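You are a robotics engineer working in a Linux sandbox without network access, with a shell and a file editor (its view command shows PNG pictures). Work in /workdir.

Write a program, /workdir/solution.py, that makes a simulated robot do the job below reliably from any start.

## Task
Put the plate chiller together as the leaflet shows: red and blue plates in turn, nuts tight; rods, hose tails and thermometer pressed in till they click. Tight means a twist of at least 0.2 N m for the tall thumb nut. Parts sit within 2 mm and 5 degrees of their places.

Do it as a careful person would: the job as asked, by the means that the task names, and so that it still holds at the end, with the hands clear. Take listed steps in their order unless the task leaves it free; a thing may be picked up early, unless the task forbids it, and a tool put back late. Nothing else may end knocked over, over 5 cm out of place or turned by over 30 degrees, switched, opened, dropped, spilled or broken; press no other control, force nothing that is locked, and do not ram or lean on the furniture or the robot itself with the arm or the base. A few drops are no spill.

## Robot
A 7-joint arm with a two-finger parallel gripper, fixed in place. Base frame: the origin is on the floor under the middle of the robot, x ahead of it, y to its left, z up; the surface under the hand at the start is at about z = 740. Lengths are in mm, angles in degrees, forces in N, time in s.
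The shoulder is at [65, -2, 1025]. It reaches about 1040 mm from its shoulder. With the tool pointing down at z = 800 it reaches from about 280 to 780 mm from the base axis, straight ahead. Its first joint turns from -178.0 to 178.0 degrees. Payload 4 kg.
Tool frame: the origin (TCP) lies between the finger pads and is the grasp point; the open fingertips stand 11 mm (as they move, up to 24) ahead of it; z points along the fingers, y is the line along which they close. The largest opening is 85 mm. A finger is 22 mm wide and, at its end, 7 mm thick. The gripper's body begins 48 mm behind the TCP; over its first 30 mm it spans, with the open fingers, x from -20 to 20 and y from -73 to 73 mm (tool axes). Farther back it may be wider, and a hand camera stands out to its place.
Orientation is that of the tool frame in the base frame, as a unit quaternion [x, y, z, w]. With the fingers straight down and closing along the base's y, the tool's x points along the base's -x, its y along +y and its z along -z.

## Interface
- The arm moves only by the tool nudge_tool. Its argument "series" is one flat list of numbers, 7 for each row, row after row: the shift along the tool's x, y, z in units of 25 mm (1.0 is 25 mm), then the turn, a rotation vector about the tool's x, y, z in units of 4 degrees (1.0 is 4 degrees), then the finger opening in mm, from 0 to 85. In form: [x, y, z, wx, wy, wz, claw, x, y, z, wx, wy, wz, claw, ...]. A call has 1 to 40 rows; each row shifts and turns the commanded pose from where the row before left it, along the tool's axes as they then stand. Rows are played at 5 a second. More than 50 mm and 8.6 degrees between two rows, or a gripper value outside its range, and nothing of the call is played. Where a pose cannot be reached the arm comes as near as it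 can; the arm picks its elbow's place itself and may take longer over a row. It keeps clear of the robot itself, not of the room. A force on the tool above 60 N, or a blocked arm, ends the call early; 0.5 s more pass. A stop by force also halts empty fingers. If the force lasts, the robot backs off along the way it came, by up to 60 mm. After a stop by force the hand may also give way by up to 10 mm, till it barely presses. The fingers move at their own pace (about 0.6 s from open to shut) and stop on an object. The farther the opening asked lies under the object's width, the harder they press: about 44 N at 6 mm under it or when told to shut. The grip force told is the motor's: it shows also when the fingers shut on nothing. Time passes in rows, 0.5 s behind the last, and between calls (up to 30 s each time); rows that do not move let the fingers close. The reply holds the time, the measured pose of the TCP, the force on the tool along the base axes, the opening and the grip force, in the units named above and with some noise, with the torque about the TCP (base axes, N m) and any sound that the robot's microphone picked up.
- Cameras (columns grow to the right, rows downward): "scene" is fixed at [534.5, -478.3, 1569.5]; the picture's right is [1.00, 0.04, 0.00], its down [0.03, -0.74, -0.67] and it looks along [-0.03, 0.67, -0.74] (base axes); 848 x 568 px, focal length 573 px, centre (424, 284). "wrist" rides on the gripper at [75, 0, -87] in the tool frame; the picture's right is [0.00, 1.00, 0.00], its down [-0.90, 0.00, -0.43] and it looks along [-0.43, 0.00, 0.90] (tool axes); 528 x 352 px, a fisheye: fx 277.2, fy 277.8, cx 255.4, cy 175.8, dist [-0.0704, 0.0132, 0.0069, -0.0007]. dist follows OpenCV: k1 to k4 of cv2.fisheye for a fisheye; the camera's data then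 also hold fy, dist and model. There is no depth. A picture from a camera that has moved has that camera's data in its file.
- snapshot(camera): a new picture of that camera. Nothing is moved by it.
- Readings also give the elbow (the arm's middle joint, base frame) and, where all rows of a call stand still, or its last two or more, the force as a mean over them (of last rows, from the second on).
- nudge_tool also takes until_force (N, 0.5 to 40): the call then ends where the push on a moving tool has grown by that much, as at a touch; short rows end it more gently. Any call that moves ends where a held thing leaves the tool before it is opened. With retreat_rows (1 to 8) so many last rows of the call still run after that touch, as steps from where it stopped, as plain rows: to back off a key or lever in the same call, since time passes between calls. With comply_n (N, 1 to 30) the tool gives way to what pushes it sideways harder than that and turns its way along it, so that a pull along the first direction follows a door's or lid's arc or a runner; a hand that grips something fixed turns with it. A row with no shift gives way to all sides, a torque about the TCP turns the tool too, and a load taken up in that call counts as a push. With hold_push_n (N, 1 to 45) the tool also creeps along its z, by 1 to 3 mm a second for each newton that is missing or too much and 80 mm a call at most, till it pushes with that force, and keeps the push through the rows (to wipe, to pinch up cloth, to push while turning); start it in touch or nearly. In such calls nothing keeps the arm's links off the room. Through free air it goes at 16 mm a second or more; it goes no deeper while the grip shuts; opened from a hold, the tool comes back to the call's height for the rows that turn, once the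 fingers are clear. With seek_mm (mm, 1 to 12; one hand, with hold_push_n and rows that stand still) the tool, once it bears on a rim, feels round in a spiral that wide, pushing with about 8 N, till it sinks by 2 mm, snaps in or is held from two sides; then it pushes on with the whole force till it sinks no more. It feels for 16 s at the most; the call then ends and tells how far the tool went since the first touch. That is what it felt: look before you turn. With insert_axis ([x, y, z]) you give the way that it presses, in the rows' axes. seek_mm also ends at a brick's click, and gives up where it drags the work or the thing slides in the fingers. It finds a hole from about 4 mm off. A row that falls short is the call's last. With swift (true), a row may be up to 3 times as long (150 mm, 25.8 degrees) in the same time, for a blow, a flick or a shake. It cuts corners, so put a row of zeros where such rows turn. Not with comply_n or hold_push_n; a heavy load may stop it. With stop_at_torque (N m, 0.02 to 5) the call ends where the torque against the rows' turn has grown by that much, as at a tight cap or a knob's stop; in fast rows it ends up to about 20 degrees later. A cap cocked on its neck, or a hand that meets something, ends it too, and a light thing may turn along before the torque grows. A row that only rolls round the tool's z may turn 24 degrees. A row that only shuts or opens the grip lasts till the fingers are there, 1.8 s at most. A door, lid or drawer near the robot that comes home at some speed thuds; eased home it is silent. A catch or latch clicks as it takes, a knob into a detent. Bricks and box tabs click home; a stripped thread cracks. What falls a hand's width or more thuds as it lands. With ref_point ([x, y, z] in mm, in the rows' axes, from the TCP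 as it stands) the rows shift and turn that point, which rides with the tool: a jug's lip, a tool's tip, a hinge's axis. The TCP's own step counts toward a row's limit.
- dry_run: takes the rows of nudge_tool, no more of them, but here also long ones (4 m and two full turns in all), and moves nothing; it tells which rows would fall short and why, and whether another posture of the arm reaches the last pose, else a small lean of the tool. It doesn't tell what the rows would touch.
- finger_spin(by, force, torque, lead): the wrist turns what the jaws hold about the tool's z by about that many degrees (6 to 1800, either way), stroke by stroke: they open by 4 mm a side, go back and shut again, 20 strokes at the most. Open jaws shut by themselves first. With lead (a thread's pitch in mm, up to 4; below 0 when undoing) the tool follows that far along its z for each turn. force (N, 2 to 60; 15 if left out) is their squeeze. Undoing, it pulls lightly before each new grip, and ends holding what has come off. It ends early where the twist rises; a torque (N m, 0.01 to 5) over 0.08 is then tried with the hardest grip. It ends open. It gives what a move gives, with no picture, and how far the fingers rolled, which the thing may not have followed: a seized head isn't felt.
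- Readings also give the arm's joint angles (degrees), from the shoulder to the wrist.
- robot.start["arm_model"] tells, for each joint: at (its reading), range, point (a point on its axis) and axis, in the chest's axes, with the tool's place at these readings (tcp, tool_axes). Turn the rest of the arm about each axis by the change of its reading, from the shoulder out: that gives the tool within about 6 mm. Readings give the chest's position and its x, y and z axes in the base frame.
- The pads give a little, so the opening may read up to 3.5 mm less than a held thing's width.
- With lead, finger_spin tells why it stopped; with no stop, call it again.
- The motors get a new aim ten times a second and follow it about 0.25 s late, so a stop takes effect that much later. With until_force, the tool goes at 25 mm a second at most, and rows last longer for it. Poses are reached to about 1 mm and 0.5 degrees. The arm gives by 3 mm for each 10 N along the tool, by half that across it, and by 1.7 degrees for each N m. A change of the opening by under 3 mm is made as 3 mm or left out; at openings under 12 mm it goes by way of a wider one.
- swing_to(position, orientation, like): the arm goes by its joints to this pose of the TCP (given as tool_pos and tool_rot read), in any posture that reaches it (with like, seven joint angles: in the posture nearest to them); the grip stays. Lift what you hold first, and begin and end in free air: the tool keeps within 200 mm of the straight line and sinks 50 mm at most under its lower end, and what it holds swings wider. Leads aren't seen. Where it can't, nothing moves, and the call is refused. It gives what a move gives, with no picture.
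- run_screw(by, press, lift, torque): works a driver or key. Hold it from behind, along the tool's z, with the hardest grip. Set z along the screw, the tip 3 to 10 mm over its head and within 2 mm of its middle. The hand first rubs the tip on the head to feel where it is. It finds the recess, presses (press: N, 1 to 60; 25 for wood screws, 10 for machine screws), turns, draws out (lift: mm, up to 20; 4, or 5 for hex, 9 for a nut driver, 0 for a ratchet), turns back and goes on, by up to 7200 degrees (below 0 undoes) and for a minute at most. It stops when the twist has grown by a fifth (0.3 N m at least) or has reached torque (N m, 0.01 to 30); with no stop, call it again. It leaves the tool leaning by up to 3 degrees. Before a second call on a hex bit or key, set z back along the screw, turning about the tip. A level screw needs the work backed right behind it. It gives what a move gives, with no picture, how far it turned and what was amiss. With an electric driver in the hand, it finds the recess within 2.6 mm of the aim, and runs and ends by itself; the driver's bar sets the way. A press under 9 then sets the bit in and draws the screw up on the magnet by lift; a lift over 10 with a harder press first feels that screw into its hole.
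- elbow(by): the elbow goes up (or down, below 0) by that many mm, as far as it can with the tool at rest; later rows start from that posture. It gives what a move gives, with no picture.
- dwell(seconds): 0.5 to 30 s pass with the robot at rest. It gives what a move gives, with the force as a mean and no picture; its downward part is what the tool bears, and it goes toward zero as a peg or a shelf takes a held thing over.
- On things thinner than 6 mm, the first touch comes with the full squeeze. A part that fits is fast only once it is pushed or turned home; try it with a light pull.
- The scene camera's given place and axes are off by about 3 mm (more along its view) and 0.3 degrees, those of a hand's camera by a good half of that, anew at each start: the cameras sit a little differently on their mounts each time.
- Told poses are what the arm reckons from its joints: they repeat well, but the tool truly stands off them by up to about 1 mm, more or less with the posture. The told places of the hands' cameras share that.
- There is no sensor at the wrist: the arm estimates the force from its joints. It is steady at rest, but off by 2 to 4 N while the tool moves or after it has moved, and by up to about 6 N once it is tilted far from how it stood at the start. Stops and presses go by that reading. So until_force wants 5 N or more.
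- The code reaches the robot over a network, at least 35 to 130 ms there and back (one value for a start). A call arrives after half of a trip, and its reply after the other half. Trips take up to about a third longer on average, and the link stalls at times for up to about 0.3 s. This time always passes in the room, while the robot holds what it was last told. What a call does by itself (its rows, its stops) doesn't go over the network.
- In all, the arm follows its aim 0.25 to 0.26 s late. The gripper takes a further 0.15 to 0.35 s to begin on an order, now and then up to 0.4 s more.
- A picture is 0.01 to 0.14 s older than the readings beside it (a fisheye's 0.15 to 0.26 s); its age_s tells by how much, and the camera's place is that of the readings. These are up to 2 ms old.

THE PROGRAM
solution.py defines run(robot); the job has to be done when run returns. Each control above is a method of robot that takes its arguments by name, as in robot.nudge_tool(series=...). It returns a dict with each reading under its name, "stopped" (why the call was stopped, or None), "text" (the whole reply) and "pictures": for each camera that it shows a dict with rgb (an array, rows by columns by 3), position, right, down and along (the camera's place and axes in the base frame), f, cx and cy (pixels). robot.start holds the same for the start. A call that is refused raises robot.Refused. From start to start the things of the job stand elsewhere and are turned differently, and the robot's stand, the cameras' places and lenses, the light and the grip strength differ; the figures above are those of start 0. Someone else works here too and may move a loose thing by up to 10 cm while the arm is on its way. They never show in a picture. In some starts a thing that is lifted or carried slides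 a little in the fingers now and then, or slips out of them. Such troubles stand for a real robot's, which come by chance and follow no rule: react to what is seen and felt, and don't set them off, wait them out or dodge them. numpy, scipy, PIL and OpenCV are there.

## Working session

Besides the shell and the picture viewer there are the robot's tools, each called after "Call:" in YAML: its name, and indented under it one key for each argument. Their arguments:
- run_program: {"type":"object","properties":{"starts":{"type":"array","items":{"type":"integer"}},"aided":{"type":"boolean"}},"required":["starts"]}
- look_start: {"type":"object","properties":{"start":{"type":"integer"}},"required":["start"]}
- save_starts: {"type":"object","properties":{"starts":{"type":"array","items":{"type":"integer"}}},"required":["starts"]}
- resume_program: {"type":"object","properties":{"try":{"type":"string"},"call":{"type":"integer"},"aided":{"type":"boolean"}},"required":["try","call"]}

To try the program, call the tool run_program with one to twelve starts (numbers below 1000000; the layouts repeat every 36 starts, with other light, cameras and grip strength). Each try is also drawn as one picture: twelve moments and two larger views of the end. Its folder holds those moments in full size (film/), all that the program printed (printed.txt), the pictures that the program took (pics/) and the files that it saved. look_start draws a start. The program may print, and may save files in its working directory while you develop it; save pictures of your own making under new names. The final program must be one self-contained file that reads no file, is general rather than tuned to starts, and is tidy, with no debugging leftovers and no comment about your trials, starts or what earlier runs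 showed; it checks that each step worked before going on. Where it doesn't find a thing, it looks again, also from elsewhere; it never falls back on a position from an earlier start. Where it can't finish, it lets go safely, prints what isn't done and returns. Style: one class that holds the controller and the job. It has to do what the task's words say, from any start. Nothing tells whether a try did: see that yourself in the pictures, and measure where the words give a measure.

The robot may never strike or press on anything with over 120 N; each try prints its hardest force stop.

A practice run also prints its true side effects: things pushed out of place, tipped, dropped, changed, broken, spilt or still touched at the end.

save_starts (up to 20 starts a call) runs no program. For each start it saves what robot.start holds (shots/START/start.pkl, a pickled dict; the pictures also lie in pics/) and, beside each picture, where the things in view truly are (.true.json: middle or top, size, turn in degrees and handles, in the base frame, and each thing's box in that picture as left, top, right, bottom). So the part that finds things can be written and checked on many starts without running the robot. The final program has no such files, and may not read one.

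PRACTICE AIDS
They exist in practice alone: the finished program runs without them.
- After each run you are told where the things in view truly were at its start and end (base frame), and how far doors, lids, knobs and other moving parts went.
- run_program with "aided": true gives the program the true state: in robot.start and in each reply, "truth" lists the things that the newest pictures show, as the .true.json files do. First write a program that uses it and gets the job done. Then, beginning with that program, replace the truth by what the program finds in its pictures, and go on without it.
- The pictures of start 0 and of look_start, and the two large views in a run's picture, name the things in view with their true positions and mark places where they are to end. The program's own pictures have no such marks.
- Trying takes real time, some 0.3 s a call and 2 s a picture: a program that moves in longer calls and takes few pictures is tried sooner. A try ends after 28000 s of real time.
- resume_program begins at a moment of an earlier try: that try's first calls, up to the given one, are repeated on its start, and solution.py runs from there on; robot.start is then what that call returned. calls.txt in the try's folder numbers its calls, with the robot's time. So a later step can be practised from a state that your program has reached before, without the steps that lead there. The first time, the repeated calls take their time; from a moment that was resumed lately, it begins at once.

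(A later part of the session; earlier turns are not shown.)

View /workdir/v/a.png

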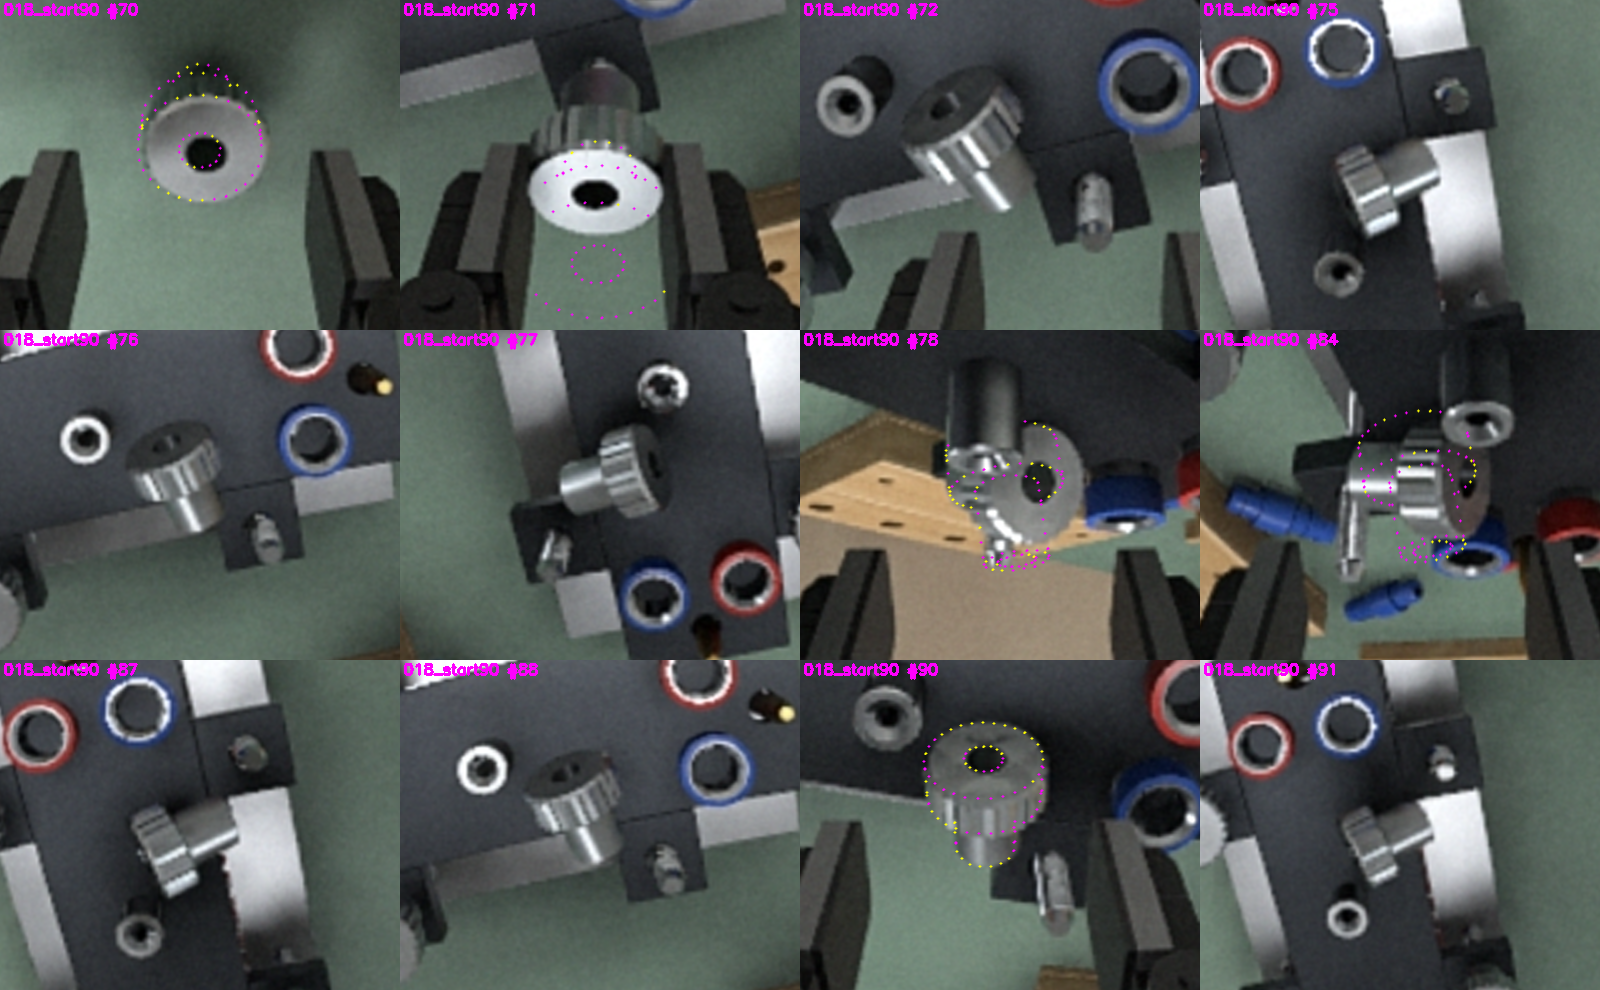

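```bash
cd /workdir; wc -l dev/src/*.py; cat dev/src/10_head.py dev/src/20_init.py
```

```text
  361 dev/src/10_head.py
  233 dev/src/20_init.py
  317 dev/src/30_see.py
  249 dev/src/40_look.py
  317 dev/src/50_grip.py
  306 dev/src/60_job.py
 1783 total
"""Puts the plate chiller together: rods, gasket plates, pressure plate, nuts, hose tails, thermometer."""
from copy import copy
from functools import lru_cache
from itertools import islice, product
from types import SimpleNamespace

import cv2
import numpy as np
from scipy.ndimage import gaussian_filter, map_coordinates
from scipy.spatial.distance import cdist
from scipy.spatial.transform import Rotation

TABLE = 740.0
UP = np.array([0.0, 0.0, 1.0])
UPPER_ARM, FOREARM, WRIST_TO_TCP = 420.8, 314.4, 309.5
SHORTEST_SPAN, LONGEST_SPAN = 250.0, 726.0
CARRY_HEIGHT = 838.0
CAMERA_AT = np.array([75.0, 0.0, -88.0])

# The kit, in each part's own frame: mm, z up from its lower end. "cover" is the pressure plate.
ROD_HOLES = [(-84, 0), (84, 0)]
STUDS = [(-44, -42), (44, 42), (-44, 42), (44, -42)]
SOCKETS = {'red': [(-64, -14.5), (64, 14.5)], 'blue': [(-64, 14.5), (64, -14.5)]}
WIDE_HOLES = [(x, -29.5) for x in (-66, -22, 22, 66)]
BLOCK_HOLES = {'rod': [(-66, 28.5, 14), (66, 28.5, 14)], 'thermometer': [(x, y, 8) for x, y in [(0, 28.5)] + WIDE_HOLES]}
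RACK_PITCH, RACK_TOP = 86.0, TABLE + 14
KIT = [('cover', None, 1), ('base', None, 1), ('block', None, 1), ('plate', 'red', 4), ('plate', 'blue', 4), ('rod', None, 2),
       ('tail', 'red', 2), ('tail', 'blue', 2), ('thermometer', None, 1), ('nut', None, 4)]
PLATE_PITCH, THREAD_PITCH = 4.2, 1.25
# Degrees of one stroke on a nut and till a nut meets the pressure plate; the twist that counts as tight.
STROKE, FREE_RUN, TIGHT = 216, 1400, 0.3
GASKET = [(-44, 26.2), (72, 26.2), (75.5, 23), (75.5, 7), (72, 3.8), (59, 2.5), (56.5, -1), (49, -23), (44, -26.2)]

# Boxes: x, y, half length, half width, bottom, top.
BOXES = {
    'base': [(0, 0, 100, 56, 0, 15)],
    'block': [(0, 0, 82, 48, 0, 26.3)],
    'plate': [(0, 0, 91, 28, 0, 2.3), (0, 0, 76.5, 27.5, 2.3, 4.2)],
    'cover': [(0, 0, 97, 28, 0, 10), (-44, 0, 13, 55, 0, 10), (44, 0, 13, 55, 0, 10)],
    'rack': [(x, 0, 6, 165, 0, 14) for x in (-50, 50)] + [(0, y, 44, 6, 0, 10) for y in (-86, 86)],
    'leaflet': [(0, 1.5, 213, 1.5, 0, 302)],
}
# Round pieces: x, y, bottom, top, radius.
ROUNDS = {
    'base': [(x, y, 15, 83, 4) for x, y in STUDS],
    'cover': [(x, y, 10, 25, 10.5) for x, y in SOCKETS['red'] + SOCKETS['blue']] + [(0, 0, 10, 28, 7)],
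    'rod': [(0, 0, 0, 11.5, 3), (0, 0, 11.5, 66, 4), (0, 0, 66, 71, 3.1), (0, 0, 71, 75, 2)],
    'nut': [(0, 0, 0, 17, 7), (0, 0, 17, 27, 12.7)],
    'tail': [(0, 0, 0, 12, 6.2), (0, 0, 12, 28, 9), (0, 0, 28, 51, 6.5)],
    'thermometer': [(0, 0, 0, 19.3, 2.25), (0, 0, 19.3, 29.5, 21.6)],
}
# Holes and painted circles: x, y, z, radius, the shade that is stronger inside.
CIRCLES = {
    'base': [(x, y, 15, 3.2, 'dark') for x, y in ROD_HOLES],
    'block': [(x, y, 26.3, 6.5, 'dark') for x, y in WIDE_HOLES],
    'cover': ([(x, y, 24, 6.6, 'dark') for x, y in SOCKETS['red'] + SOCKETS['blue']] + [(0, 0, 28, 7, 'any')]
              + [(x, y, 10, 4.9, 'any') for x, y in STUDS + ROD_HOLES]),
    'nut': [(0, 0, 27, 4.2, 'dark'), (0, 0, 0, 4.2, 'dark')],
    'thermometer': [(0, 0, 29.5, 20, 'light')],
}
# How a part can lie: the tilt of its z, and the place along z that shows best from above.
RESTS = {
    'base': [(0, 15)], 'block': [(0, 25)], 'cover': [(0, 8)], 'plate': [(0, 3)], 'rod': [(90, 37)],
    'nut': [(0, 27), (72, 18), (90, 18), (180, 17)], 'tail': [(90, 25), (0, 25), (180, 25)],
    'thermometer': [(42.6, 28), (180, 20)],
}
# Least score of the shape seen from above, and least share of its lines, for a part to count as seen.
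LEAST_SCORE = {'base': 0.4, 'block': 0.4, 'cover': 0.45, 'plate': 0.2, 'rod': 0.2, 'nut': 0.3, 'tail': 0.5, 'thermometer': 0.3}
LEAST_MATCH = {'base': 0.35, 'block': 0.35, 'cover': 0.35, 'plate': 0.33, 'rod': 0.31, 'nut': 0.33, 'tail': 0.33,
               'thermometer': 0.33}
# Gripped along its z: the width there, the deepest and the shallowest place for the fingertips, the most slant.
END_GRIPS = {'rod': (8, 39, 51, 0), 'plate': (56, -11.5, 2.5, 0), 'cover': (14, 11.5, 17.5, 16), 'nut': (25.5, 3, 21, 16),
             'tail': (13, 29, 37, 0), 'thermometer': (44, 10, 22, 16)}
# Gripped from aside: the width and the place along z, the best first.
SIDE_GRIPS = {'rod': [(8, 34), (8, 50), (8, 16)], 'nut': [(25.5, 22), (14, 5)], 'tail': [(18, 21), (13, 42), (12.4, 0)],
              'thermometer': [(44, 23.5)]}
# Tilts at which a part may be set down to be gripped anew, the most helpful first.
SET_DOWN_TILTS = {'rod': (90,), 'nut': (0, 85), 'tail': (0, 90), 'thermometer': (42.6, 70)}
# How far a held part may be from where it is thought: along and about x, y and z.
HOLD_DOUBT = {'rod': (1, 1, 2, 2, 2, 0), 'plate': (1, 1, 3, 1.5, 1.5, 0.5), 'cover': (1, 1, 3, 1, 1, 1.5),
              'nut': (0.3, 0.3, 2, 0, 0, 0), 'tail': (0.3, 0.3, 2, 0, 0, 0), 'thermometer': (2, 2, 3, 1, 1, 0)}
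NAMES = {'rod': 'guide rod', 'plate': 'gasket plate', 'cover': 'pressure plate', 'nut': 'thumb nut', 'tail': 'hose tail'}
SHADES = {'base': 'grey', 'block': 'wood', 'cover': 'grey', 'rod': 'wood', 'nut': 'grey', 'thermometer': 'grey'}
# The shade that gives a lost part away, where it is not the part's colour; the things that show the same shade, and those
# on which a finer test tells the two apart.
TINTS = {'rod': 'wood', 'cover': 'red', 'nut': 'grey', 'thermometer': 'grey'}
ALIKE = {'red': ('leaflet', 'cover'), 'blue': ('leaflet', 'cover'), 'wood': ('leaflet', 'rod'),
         'grey': ('leaflet', 'cover', 'base', 'plate', 'rod', 'nut', 'thermometer')}
SIMILAR = {'red': ('cover',), 'blue': ('cover',), 'grey': ('cover',), 'wood': ('block', 'rack')}
BLIND, PLAIN, SIMILAR_GROUND = 0, 1, 2


def turn(vector):
    """Rotation matrix of a rotation vector in degrees."""
    return cv2.Rodrigues(np.radians(np.asarray(vector, float)))[0]


def turn_vector(matrix):
    """Rotation vector, in degrees, of a rotation matrix."""
    return np.degrees(Rotation.from_matrix(matrix).as_rotvec())


def lean_of(axes):
    """Rotation vector by which a tool with these axes leans away from pointing straight down."""
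    return unit(np.cross(-UP, axes[:, 2])) * angle_between(-UP, axes[:, 2])


def yawed(angle):
    return turn([0, 0, angle])


def heading(vector):
    return np.degrees(np.arctan2(vector[1], vector[0]))


def wrap(angle, period=360.0):
    return (angle + period / 2) % period - period / 2


def unit(vector):
    return vector / (np.linalg.norm(vector, axis=-1, keepdims=True) + 1e-9)


def angle_between(a, b):
    return np.degrees(np.arccos(np.clip(unit(a) @ unit(b), -1, 1)))


def level_distance(a, b):
    return np.hypot(a[0] - b[0], a[1] - b[1])


def facing(yaw, tilt=0.0):
    """Tool axes: fingers down, camera side towards yaw, fingers leaning that way by tilt."""
    return yawed(yaw) @ np.diag([1.0, -1.0, -1.0]) @ turn([0, tilt, 0])


def fingertip(opening):
    """How far the fingertips stand ahead of the TCP."""
    return np.sqrt(57.15 ** 2 - (opening / 2 - 5.5) ** 2) - 32.85


def thing(kind, pos, axes, colour=None):
    return SimpleNamespace(kind=kind, pos=np.array(pos, float), axes=axes, colour=colour, fixed=False, seen=True,
                           match=0.0, score=0.0, misses=0, searches=0, screwed=0.0)


def point_of(part, *local):
    return part.pos + part.axes @ np.array(local, float)


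def slant_in(tool, part):
    """The angle, about the line along which the fingers close, from the fingers to the part's z."""
    x, _, z = part.axes[:, 2] @ tool
    return np.degrees(np.arctan2(x, z))


def name_of(kind, colour=None):
    return ' '.join(filter(None, [colour, NAMES.get(kind, kind)]))


def box_points(low, high, spacing):
    """Points on the faces of a box."""
    grid = np.array(list(product(*(np.linspace(a, b, 2 + int(abs(b - a) / spacing)) for a, b in zip(low, high)))))
    return grid[((grid == grid.min(0)) | (grid == grid.max(0))).any(1)]


def plane(window, height, cell):
    x, y = np.meshgrid(np.arange(window[0], window[2], cell), np.arange(window[1], window[3], cell))
    return np.stack([x, y, np.full_like(x, height)], -1)


def around(place, half):
    return np.r_[place[:2] - half, place[:2] + half]


def circle_points(x, y, z, radius, count):
    angle = np.linspace(0, 2 * np.pi, count, endpoint=False)
    return np.stack([x + radius * np.cos(angle), y + radius * np.sin(angle), np.full(count, float(z))], 1)


@lru_cache(None)
def pieces(kind):
    """Surface points of each convex piece of a part."""
    boxes = [box_points((x - a, y - b, low), (x + a, y + b, high), 12) for x, y, a, b, low, high in BOXES.get(kind, [])]
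    return boxes + [np.concatenate([circle_points(x, y, z, r, 16) for z in np.linspace(low, high, 4)])
                    for x, y, low, high, r in ROUNDS.get(kind, [])]


def surface(part):
    return np.concatenate(pieces(part.kind)) @ part.axes.T + part.pos


def middle(kind):
    points = np.concatenate(pieces(kind))
    return (points.min(0) + points.max(0)) / 2


def centre(part):
    return point_of(part, *middle(part.kind))


def resting(kind, place, axes, support, colour=None, anchor=None):
    """A part with its middle (or the anchor on its z) over the place and its lowest point on the support's height."""
    part = thing(kind, np.r_[place[:2], 0] - axes @ (middle(kind) if anchor is None else anchor * UP), axes, colour)
    part.pos[2] += support - surface(part)[:, 2].min()
    return part


def at_rest(part):
    """The pose that a part takes when it is let go just over the table."""
    tilt = min((rest[0] for rest in RESTS[part.kind]), key=lambda rest: abs(rest - angle_between(part.axes[:, 2], UP)))
    return resting(part.kind, centre(part), yawed(heading(part.axes[:, 2])) @ turn([0, tilt, 0]), TABLE, part.colour)


def gap(points, part):
    """Distance of each point from the part, below zero inside it."""
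    x, y, z = np.moveaxis((points - part.pos) @ part.axes, -1, 0)
    result = np.full(x.shape, np.inf)
    for cx, cy, a, b, low, high in BOXES.get(part.kind, []):
        result = np.minimum(result, np.maximum.reduce([abs(x - cx) - a, abs(y - cy) - b, low - z, z - high]))
    for cx, cy, low, high, r in ROUNDS.get(part.kind, []):
        result = np.minimum(result, np.maximum.reduce([np.hypot(x - cx, y - cy) - r, low - z, z - high]))
    return result


@lru_cache(None)
def hand_pieces(opening):
    """Surface points of fingers, links, body, camera and wrist in the tool frame."""
    side, tip = opening / 2, fingertip(opening)
    links = [(11, 3.6, (side + 3.6, tip - 3.6), (side + 3.6, tip - 34)),
             (13.5, 6.5, (side + 9, tip - 40), (side + 25.5, tip - 51)),
             (19.5, 6, (side + 7.5, tip - 44.5), (13.2, -77.5)),
             (12, 6, (side + 25.5, tip - 51), (60, -65 - 0.28 * opening))]
    result = []
    for (width, radius, start, end), sign in product(links, (-1, 1)):
        span = np.subtract(end, start)
        bar = box_points((-width, -radius, -radius), (width, np.linalg.norm(span) + radius, radius), 7)
        result.append((bar @ turn([heading(span), 0, 0]).T + [0, *start]) * [1, sign, 1])
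    body = [((-30, -38, -80), (30, 38, -63)), ((-38, -40, -150), (38, 40, -80)), ((-56, -20, -122), (-38, 20, -80)),
            ((-45, -45, -320), (70, 45, -150))]
    camera = box_points((-30, -17, -32), (15, 17, 0), 15) @ turn([0, -25.5, 0]).T + CAMERA_AT
    return result + [box_points(low, high, 18) for low, high in body] + [camera]


def hand_points(pos, axes, opening):
    return np.concatenate(hand_pieces(round(opening))) @ axes.T + pos


def camera_pose(view, mount):
    """The camera's place and axes: as told, put right by how it really sits on its mount."""
    return view.eye + view.lens @ mount[:3], view.lens @ turn(mount[3:])


def project(view, mount, points):
    """Pixel (column, row) of each point in a picture of the wrist's fisheye."""
    eye, axes = camera_pose(view, mount)
    x, y, z = np.moveaxis((points - eye) @ axes, -1, 0)
    radius = np.hypot(x, y) + 1e-9
    angle = np.arctan2(radius, z)
    bent = angle * np.polyval([*view.dist[::-1], 1], np.minimum(angle, 1.2) ** 2) / radius
    return np.stack([view.cx + view.fx * bent * x, view.cy + view.fy * bent * y], -1)


def sample(image, pixels, outside=0.0):
    return map_coordinates(image, [pixels[..., 1], pixels[..., 0]], order=1, cval=outside)


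def shades(rgb, table):
    """How much each pixel looks like each material, judged against the table's colour."""
    tone = np.log(cv2.GaussianBlur(rgb.astype(np.float32), (0, 0), 0.7) + 8)
    u, v = tone[..., 0] - tone[..., 1] - table[0], tone[..., 2] - tone[..., 1] - table[1]
    solid = np.clip((np.hypot(u, v) - 0.03) / 0.11, 0, 1)
    maps = {'red': (u + 1.2 * np.minimum(v - 0.1, 0) - 0.22) / 0.4, 'blue': (v - u - 0.1) / 0.4,
            'wood': np.minimum(-0.02 - v, u - 0.1) / 0.1, 'brass': np.minimum(-0.2 - v, 0.3 - abs(u - 0.35)) / 0.15,
            'table': 1 - solid, 'grey': np.minimum(solid, 2 - np.hypot(u - 0.14, v - 0.13) / 0.09)}
    maps = {name: np.clip(value, 0, 1).astype(np.float32) for name, value in maps.items()}
    light = np.exp(tone.mean(-1) - table[2])
    maps.update(light=light, dark=-light, redness=np.float32(u + np.minimum(v, 0)), blueness=np.float32(v - u),
                u=np.float32(u), v=np.float32(v))
    return maps


def outline(part, eye):
    """The part's lines that face the eye, in its own frame: points, directions, shade and whether it is a cord."""
    eye = (eye - part.pos) @ part.axes
    lines = []

    def straight(a, b, shade='any', cord=False):
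        a, b = np.array(a, float), np.array(b, float)
        count = int(np.clip(np.linalg.norm(b - a) / 3, 2, 24))
        lines.append((a + np.outer((np.arange(count) + 0.5) / count, b - a), np.tile(unit(b - a), (count, 1)), shade, cord))

    def ring(x, y, z, radius, shade='any', cord=False):
        points = circle_points(x, y, z, radius, int(np.clip(2.5 * radius, 16, 40)))
        lines.append((points, np.cross(UP, points - [x, y, z]) / radius * np.sign(eye[2] - z), shade, cord))

    if part.kind == 'plate':
        side = 1 if part.colour == 'red' else -1
        loop = [(turned * x, turned * side * y, 3.5) for turned in (1, -1) for x, y in GASKET]
        for a, b in zip(loop, np.roll(loop, -1, 0)):
            straight(a, b, part.colour + 'ness', True)
        for x in (-1, 1):
            ring(64 * x, -14.5 * x * side, 3.5, 9, part.colour + 'ness', True)
    elif part.kind == 'leaflet':
        corners = [(-213, 0, 200), (-213, 0, 0), (213, 0, 0), (213, 0, 200)]
        for a, b in zip(corners, corners[1:]):
            straight(a, b)
    else:
        for x, y, a, b, low, high in BOXES.get(part.kind, []):
            corners = np.array([(x - a, y - b), (x + a, y - b), (x + a, y + b), (x - a, y + b)], float)
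            for start, end in zip(corners, np.roll(corners, -1, 0)):
                near = (eye[:2] - start) @ [end[1] - start[1], start[0] - end[0]] > 0
< truncated lines 321-326 >
..., (x, y)))))
        for side in (-spread, spread):
            flank = [x, y, 0] + yawed(heading(eye - [x, y, 0]) + side) @ [radius, 0, 0]
            straight(flank + low * UP, flank + high * UP)
        for z in {'base': [], 'rod': {0, 75} & {low, high}, 'thermometer': {low} - {0}}.get(part.kind, [low, high]):
            ring(x, y, z, radius)
    for circle in CIRCLES.get(part.kind, []):
        ring(*circle)
    return lines


@lru_cache(None)
def probes(kind, colour):
    """Points from a part's middle: where its tint shows, just beside that, and on its surface."""
    part, body = thing(kind, 0, np.eye(3), colour), np.concatenate(pieces(kind))
    cloud = np.random.default_rng(0).uniform(body.min(0) - 10, body.max(0) + 10, (6000, 3))
    if kind == 'plate':
        inside = np.concatenate([line[0] for line in outline(part, UP)])[::2]
    elif kind == 'cover':
        inside = np.concatenate([circle_points(x, y, z, 9, 16) for x, y in SOCKETS['red'] for z in (18, 24)])
    else:
        inside = cloud[gap(cloud, part) < 0]
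    away = cdist(cloud, inside).min(1) if kind in BOXES else gap(cloud, part) + 3
    beside = cloud[(away > 6) & (away < 11)]
    return [points - middle(kind) for points in (inside[:90], beside[:90], body[::1 + len(body) // 90])]


def stencil(part, cell):
    """Weights, seen from above, that score a shade inside the part's footprint against the rim around it."""
    half = int((np.abs(surface(part)[:, :2]).max() + 14) / cell)

    def drawn(points):
        return np.int32(np.round(16 * ((points @ part.axes.T + part.pos)[:, :2] / cell + half)))

    inside = np.zeros((2 * half + 1,) * 2, np.uint8)
    if part.kind == 'plate':
        for points, *_ in outline(part, part.pos + UP):
            cv2.polylines(inside, [drawn(points)], False, 1, max(1, round(4 / cell)), shift=4)
    else:
        for points in pieces(part.kind)[part.kind == 'thermometer':]:
            cv2.fillConvexPoly(inside, cv2.convexHull(drawn(points)), 1, shift=4)
    away = cv2.distanceTransform(1 - inside, cv2.DIST_L2, 3) * cell
    rim = (away > 2.5) & (away < 10)
    return np.float32(inside / inside.sum() - rim / rim.sum())


class ChillerAssembly:
    """The controller and the job. A step that goes amiss raises RuntimeError and is then tried again."""

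    def __init__(self, robot):
        self.robot = robot
        points = robot.start['arm_model']['point']
        self.shoulder = np.array(robot.start['chest position']) + [*points[0][:2], points[1][2]]
        self.mount = np.zeros(6)
        self.table_colour = self.table_outline = self.table_sector = None
        self.parts = []
        self.base = self.block = self.cover = self.seat = None
        self.held = self.held_at = self.held_axes = None
        self.clicked = False
        self.read(robot.start)
        self.aim, self.aim_axes, self.claw = self.pos, self.axes, 85.0

    # ---- Moving

    def read(self, reply):
        self.reply = reply
        self.pos = np.array(reply['tool_pos'], float)
        self.axes = Rotation.from_quat(reply['tool_rot']).as_matrix()
        self.joints = np.array(reply['joint angles'], float)
        self.opening = reply['opening']
        self.stopped = reply.get('stopped')
        self.clicked |= any(line.startswith('heard') and ('snap' in line or 'click' in line)
                            for line in reply.get('text', '').splitlines())
        if self.held is not None:
            self.held.pos, self.held.axes = self.pos + self.axes @ self.held_at, self.axes @ self.held_axes

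    def hold(self, part):
        """Notes how the part sits in the hand."""
        self.held, self.held_at, self.held_axes = part, (part.pos - self.pos) @ self.axes, self.axes.T @ part.axes

    def send(self, rows, **options):
        """Plays the rows; tells whether they ran to their end."""
        before = self.opening
        for first in range(0, len(rows), 40):
            self.read(self.robot.nudge_tool(series=[float(v) for row in rows[first:first + 40] for v in row], **options))
            if self.held is not None and ('left the tool' in (self.stopped or '') or self.opening < before - 4):
                lost, self.held = self.held, None
                lost.seen = False
                self.aim, self.aim_axes = self.pos, self.axes
                raise RuntimeError(f'the {name_of(lost.kind, lost.colour)} slipped out of the fingers')
            if self.stopped:
                return False
        return True

    def glide(self, poses, step=40.0, **options):
        """Goes through the poses in straight lines; tells whether it got to the last one unstopped."""
        rows, pos, axes = [], self.aim, self.aim_axes
        for next_pos, next_axes in poses:
            shift, twist = next_pos - pos, turn_vector(axes.T @ next_axes)
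            count = int(max(1, np.ceil(np.linalg.norm(shift) / step), np.ceil(np.linalg.norm(twist) / 8)))
            rows += [[*(shift @ axes @ turn(twist * i / count)) / count / 25, *twist / count / 4, self.claw]
                     for i in range(count)]
            pos, axes = next_pos, next_axes
        if self.send(rows, **options):
            self.aim, self.aim_axes = pos, axes
            if np.linalg.norm(self.pos - pos) < 4 and np.linalg.norm(turn_vector(self.axes.T @ axes)) < 1.5:
                return True
        elif len(poses) == 1 and 'line' in self.reply['text']:
            way = unit(pos - self.aim)
            self.aim = self.aim + way * ((self.pos - self.aim) @ way)
            return False
        self.aim, self.aim_axes = self.pos, self.axes
        return False

    def move(self, pos, axes=None, step=30.0):
        """Goes straight to a pose in free air."""
        pose = np.array(pos, float), self.aim_axes if axes is None else axes
        if not self.glide([pose], step) and (self.stopped or not self.glide([pose], step)):
            raise RuntimeError('the hand did not get where it was sent')

    def feel(self, pos, force=7.0, step=5.0):
        """Goes straight towards a place, but no farther than a touch; tells how far it stayed from it."""
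        way = unit(pos - self.aim)
        self.glide([(pos, self.aim_axes)], step, until_force=force)
        return (pos - self.pos) @ way

    def press(self, force, rows=8, **options):
        self.send([[0] * 6 + [self.claw]] * rows, hold_push_n=force, **options)
        self.aim, self.aim_axes = self.pos, self.axes

    def roll(self, angle, **options):
        """Turns the tool about its z, clockwise seen from behind; tells whether it got all the way."""
        count = int(np.ceil(abs(angle) / 24))
        ran = self.send([[0, 0, 0, 0, 0, angle / count / 4, self.claw]] * count, **options)
        self.aim_axes = self.aim_axes @ turn([0, 0, angle])
        if options or np.linalg.norm(turn_vector(self.axes.T @ self.aim_axes)) > 4:
            self.aim, self.aim_axes = self.pos, self.axes
        return ran

    def jaws(self, opening):
        self.held, self.claw = None, float(np.clip(opening, 0, 85))
        self.send([[0] * 6 + [self.claw]] * 2)

    def posture(self, pos, axes):
        """Joint angles that reach the pose with the elbow up and some room to spare, or None."""
        wrist = pos - WRIST_TO_TCP * axes[:, 2] - self.shoulder
        span = np.linalg.norm(wrist)
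        if not SHORTEST_SPAN <= span <= LONGEST_SPAN:
            return None
        bend = np.degrees(np.arccos((span ** 2 - UPPER_ARM ** 2 - FOREARM ** 2) / (2 * UPPER_ARM * FOREARM)))
        lean = angle_between(wrist, UP) - np.degrees(np.arccos((span ** 2 + UPPER_ARM ** 2 - FOREARM ** 2)
                                                               / (2 * UPPER_ARM * span)))
        hand = (yawed(heading(wrist)) @ turn([0, lean + bend, 0])).T @ axes
        joints = np.array([heading(wrist), lean, 0, bend, -heading(hand[:, 2]), angle_between(hand[:, 2], UP),
                           heading(hand[2])])
        if abs(joints[4]) > 90 and joints[5] < 35:
            joints[4:] = wrap(joints[4] + 180), -joints[5], wrap(joints[6] + 180)
        return joints if abs(joints[4]) < 140 and joints[5] < 112 and abs(joints[6]) < 155 else None

    def within_reach(self, pos, axes):
        """The nearest place on the same level that the arm's length allows."""
        wrist = pos - WRIST_TO_TCP * axes[:, 2] - self.shoulder
        out = np.hypot(*wrist[:2])
        nearest, farthest = (np.sqrt(max(span ** 2 - wrist[2] ** 2, 0)) for span in (SHORTEST_SPAN + 1, LONGEST_SPAN - 1))
        return pos + unit(wrist * [1, 1, 0]) * (np.clip(out, nearest, farthest) - out)

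    def eased(self, pos, axes):
        """The pose, drawn into reach and set more upright as far as the wrist needs."""
        for share in np.linspace(0, 1, 11):
            tool = turn(-share * lean_of(axes)) @ axes
            if self.posture(self.within_reach(pos, tool), tool) is not None:
                return self.within_reach(pos, tool), tool
        return self.within_reach(pos, axes), axes

    def rise(self, height=CARRY_HEIGHT + 25):
        self.move(*self.eased(np.r_[self.aim[:2], max(self.aim[2], height)], self.aim_axes), step=20)

    def room(self, pos, axes, opening, load=None, ignore=()):
        """The least gap from the hand, and a load given in the tool frame, to the things; below 0 at the table."""
        points = hand_points(pos, axes, opening)
        if points[:, 2].min() < TABLE + 1.2:
            return -1.0
        if load is not None:
            points = np.r_[points, load @ axes.T + pos]
        least = 100.0
        low = points[points[:, 2] < TABLE + 140]
        for part in self.parts:
            if part is self.held or any(part is other for other in ignore):
                continue
            if part.kind == 'leaflet':
                least = min(least, gap(points, part).min() - 8)
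            elif len(low) and level_distance(part.pos, pos) < (450 if part.kind in BOXES else 280):
                least = min(least, gap(low, part).min())
        return least

    def load(self):
        return None if self.held is None else (surface(self.held) - self.pos) @ self.axes

    def route(self, start, end, height, pull):
        """Poses on an arc round the arm's column at that height, drawn in by pull in the middle."""
        def described(pos, axes):
            wrist = pos - WRIST_TO_TCP * axes[:, 2] - self.shoulder
            own = yawed(-heading(wrist)) @ axes
            return np.array([heading(wrist), np.hypot(*wrist[:2]), pos[2], *lean_of(own),
                             heading(turn(-lean_of(own)) @ own[:, 0])])

        first, last = (described(*self.eased(np.r_[pos[:2], max(pos[2], height)], axes)) for pos, axes in (start, end))
        change = last - first
        count = int(max(2, np.linalg.norm(end[0] - start[0]) / 30, pull / 10, abs(change[0]) / 4, abs(change[6]) / 10,
                        np.linalg.norm(change[3:6]) / 7))
        poses = []
        for share in np.linspace(0, 1, count + 1):
            azimuth, out, z, *lean, twist = first + share * change
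            axes = yawed(azimuth) @ turn(lean) @ facing(twist)
            pos = self.shoulder + yawed(azimuth) @ [out - pull * np.sin(np.pi * share), 0, 0] + WRIST_TO_TCP * axes[:, 2]
            poses.append(self.eased(np.r_[pos[:2], z], axes))
        return poses

    def travel(self, pos, axes, claw=None, floor=CARRY_HEIGHT):
        """Up, round the column and down to a pose, with hand and load over the floor's height and clear of things."""
        if self.joints[1] < -30 or abs(self.joints[2]) > 25 or abs(self.joints[4]) > 110:
            raised = self.eased(np.r_[self.aim[:2], max(self.aim[2], TABLE + 160)], self.aim_axes)
            self.glide([raised], 20)
            self.swing(*raised)
        start, load = (self.aim, self.aim_axes), self.load()
        wide = self.opening if claw is None else max(self.opening, claw)
        body = np.concatenate(hand_pieces(round(wide)) + ([] if load is None else [load]))
        lowest = floor - min((body @ tool.T)[:, 2].min() for tool in (self.aim_axes, axes))
        for rise, pull in sorted(product(range(0, 300, 20), (0, 60, 120)), key=sum):
            poses = self.route(start, (pos, axes), lowest + rise, pull)
            ends = min(self.room(*poses[0], wide, load), self.room(*poses[-1], wide, load))
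            if all(self.room(*pose, wide, load) >= min(14, max(ends - 2, 4)) for pose in poses):
                break
        else:
            raise RuntimeError('there is no free way for the hand')
        if np.linalg.norm(poses[0][0] - self.aim) > 1 and claw is not None and claw != self.claw:
            self.move(*poses.pop(0))
        self.claw = self.claw if claw is None else float(np.clip(claw, 0, 85))
        poses += [(pos, axes)] * (1 + (np.linalg.norm(poses[-1][0] - pos) > 1))
        if not self.glide(poses):
            if self.stopped:
                raise RuntimeError('the hand met something on its way')
            above = self.eased(np.r_[pos[:2], max(pos[2], lowest + rise + 60)], axes)
            self.glide([self.eased(np.r_[self.aim[:2], max(self.aim[2], above[0][2])], self.aim_axes)])
            self.swing(*above)
            self.move(pos, axes)

    def tool_at(self, joints):
        upper = yawed(joints[0]) @ turn([0, joints[1], 0])
        fore = upper @ yawed(-joints[2]) @ turn([0, joints[3], 0])
        axes = fore @ yawed(-joints[4]) @ turn([0, joints[5], 0]) @ yawed(180 - joints[6])
        return self.shoulder + UPPER_ARM * upper[:, 2] + FOREARM * fore[:, 2] + WRIST_TO_TCP * axes[:, 2], axes

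    def swing_once(self, pos, axes, joints):
        """Goes to a pose by the joints, into the posture nearest to these; tells whether the robot took the order."""
        try:
            self.read(self.robot.swing_to(position=pos.tolist(), like=joints.tolist(),
                                          orientation=Rotation.from_matrix(axes).as_quat().tolist()))
        except self.robot.Refused:
            return False
        self.aim, self.aim_axes = (self.pos, self.axes) if self.stopped else (pos, axes)
        return True

    def swing(self, pos, axes):
        """Goes to a pose with the elbow up: in one swing, or else in short ones with the upper arm raised on the way."""
        joints = self.posture(pos, axes)
        if joints is None or self.swing_once(pos, axes, joints):
            return
        shares = np.linspace(0, 1, 5 + int(abs(joints - self.joints).max() / 40))[1:-1]
        for lift in range(10, 90, 10):
            steps = [self.joints + share * (joints - self.joints) - lift * np.eye(7)[1] for share in shares]
            if all(self.room(*self.tool_at(step), 85, self.load()) > 50 and self.tool_at(step)[0][2] > TABLE + 200
                   for step in steps):
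                for step in steps:
                    self.swing_once(*self.tool_at(step), step)
                self.swing_once(pos, axes, joints)
                return
```

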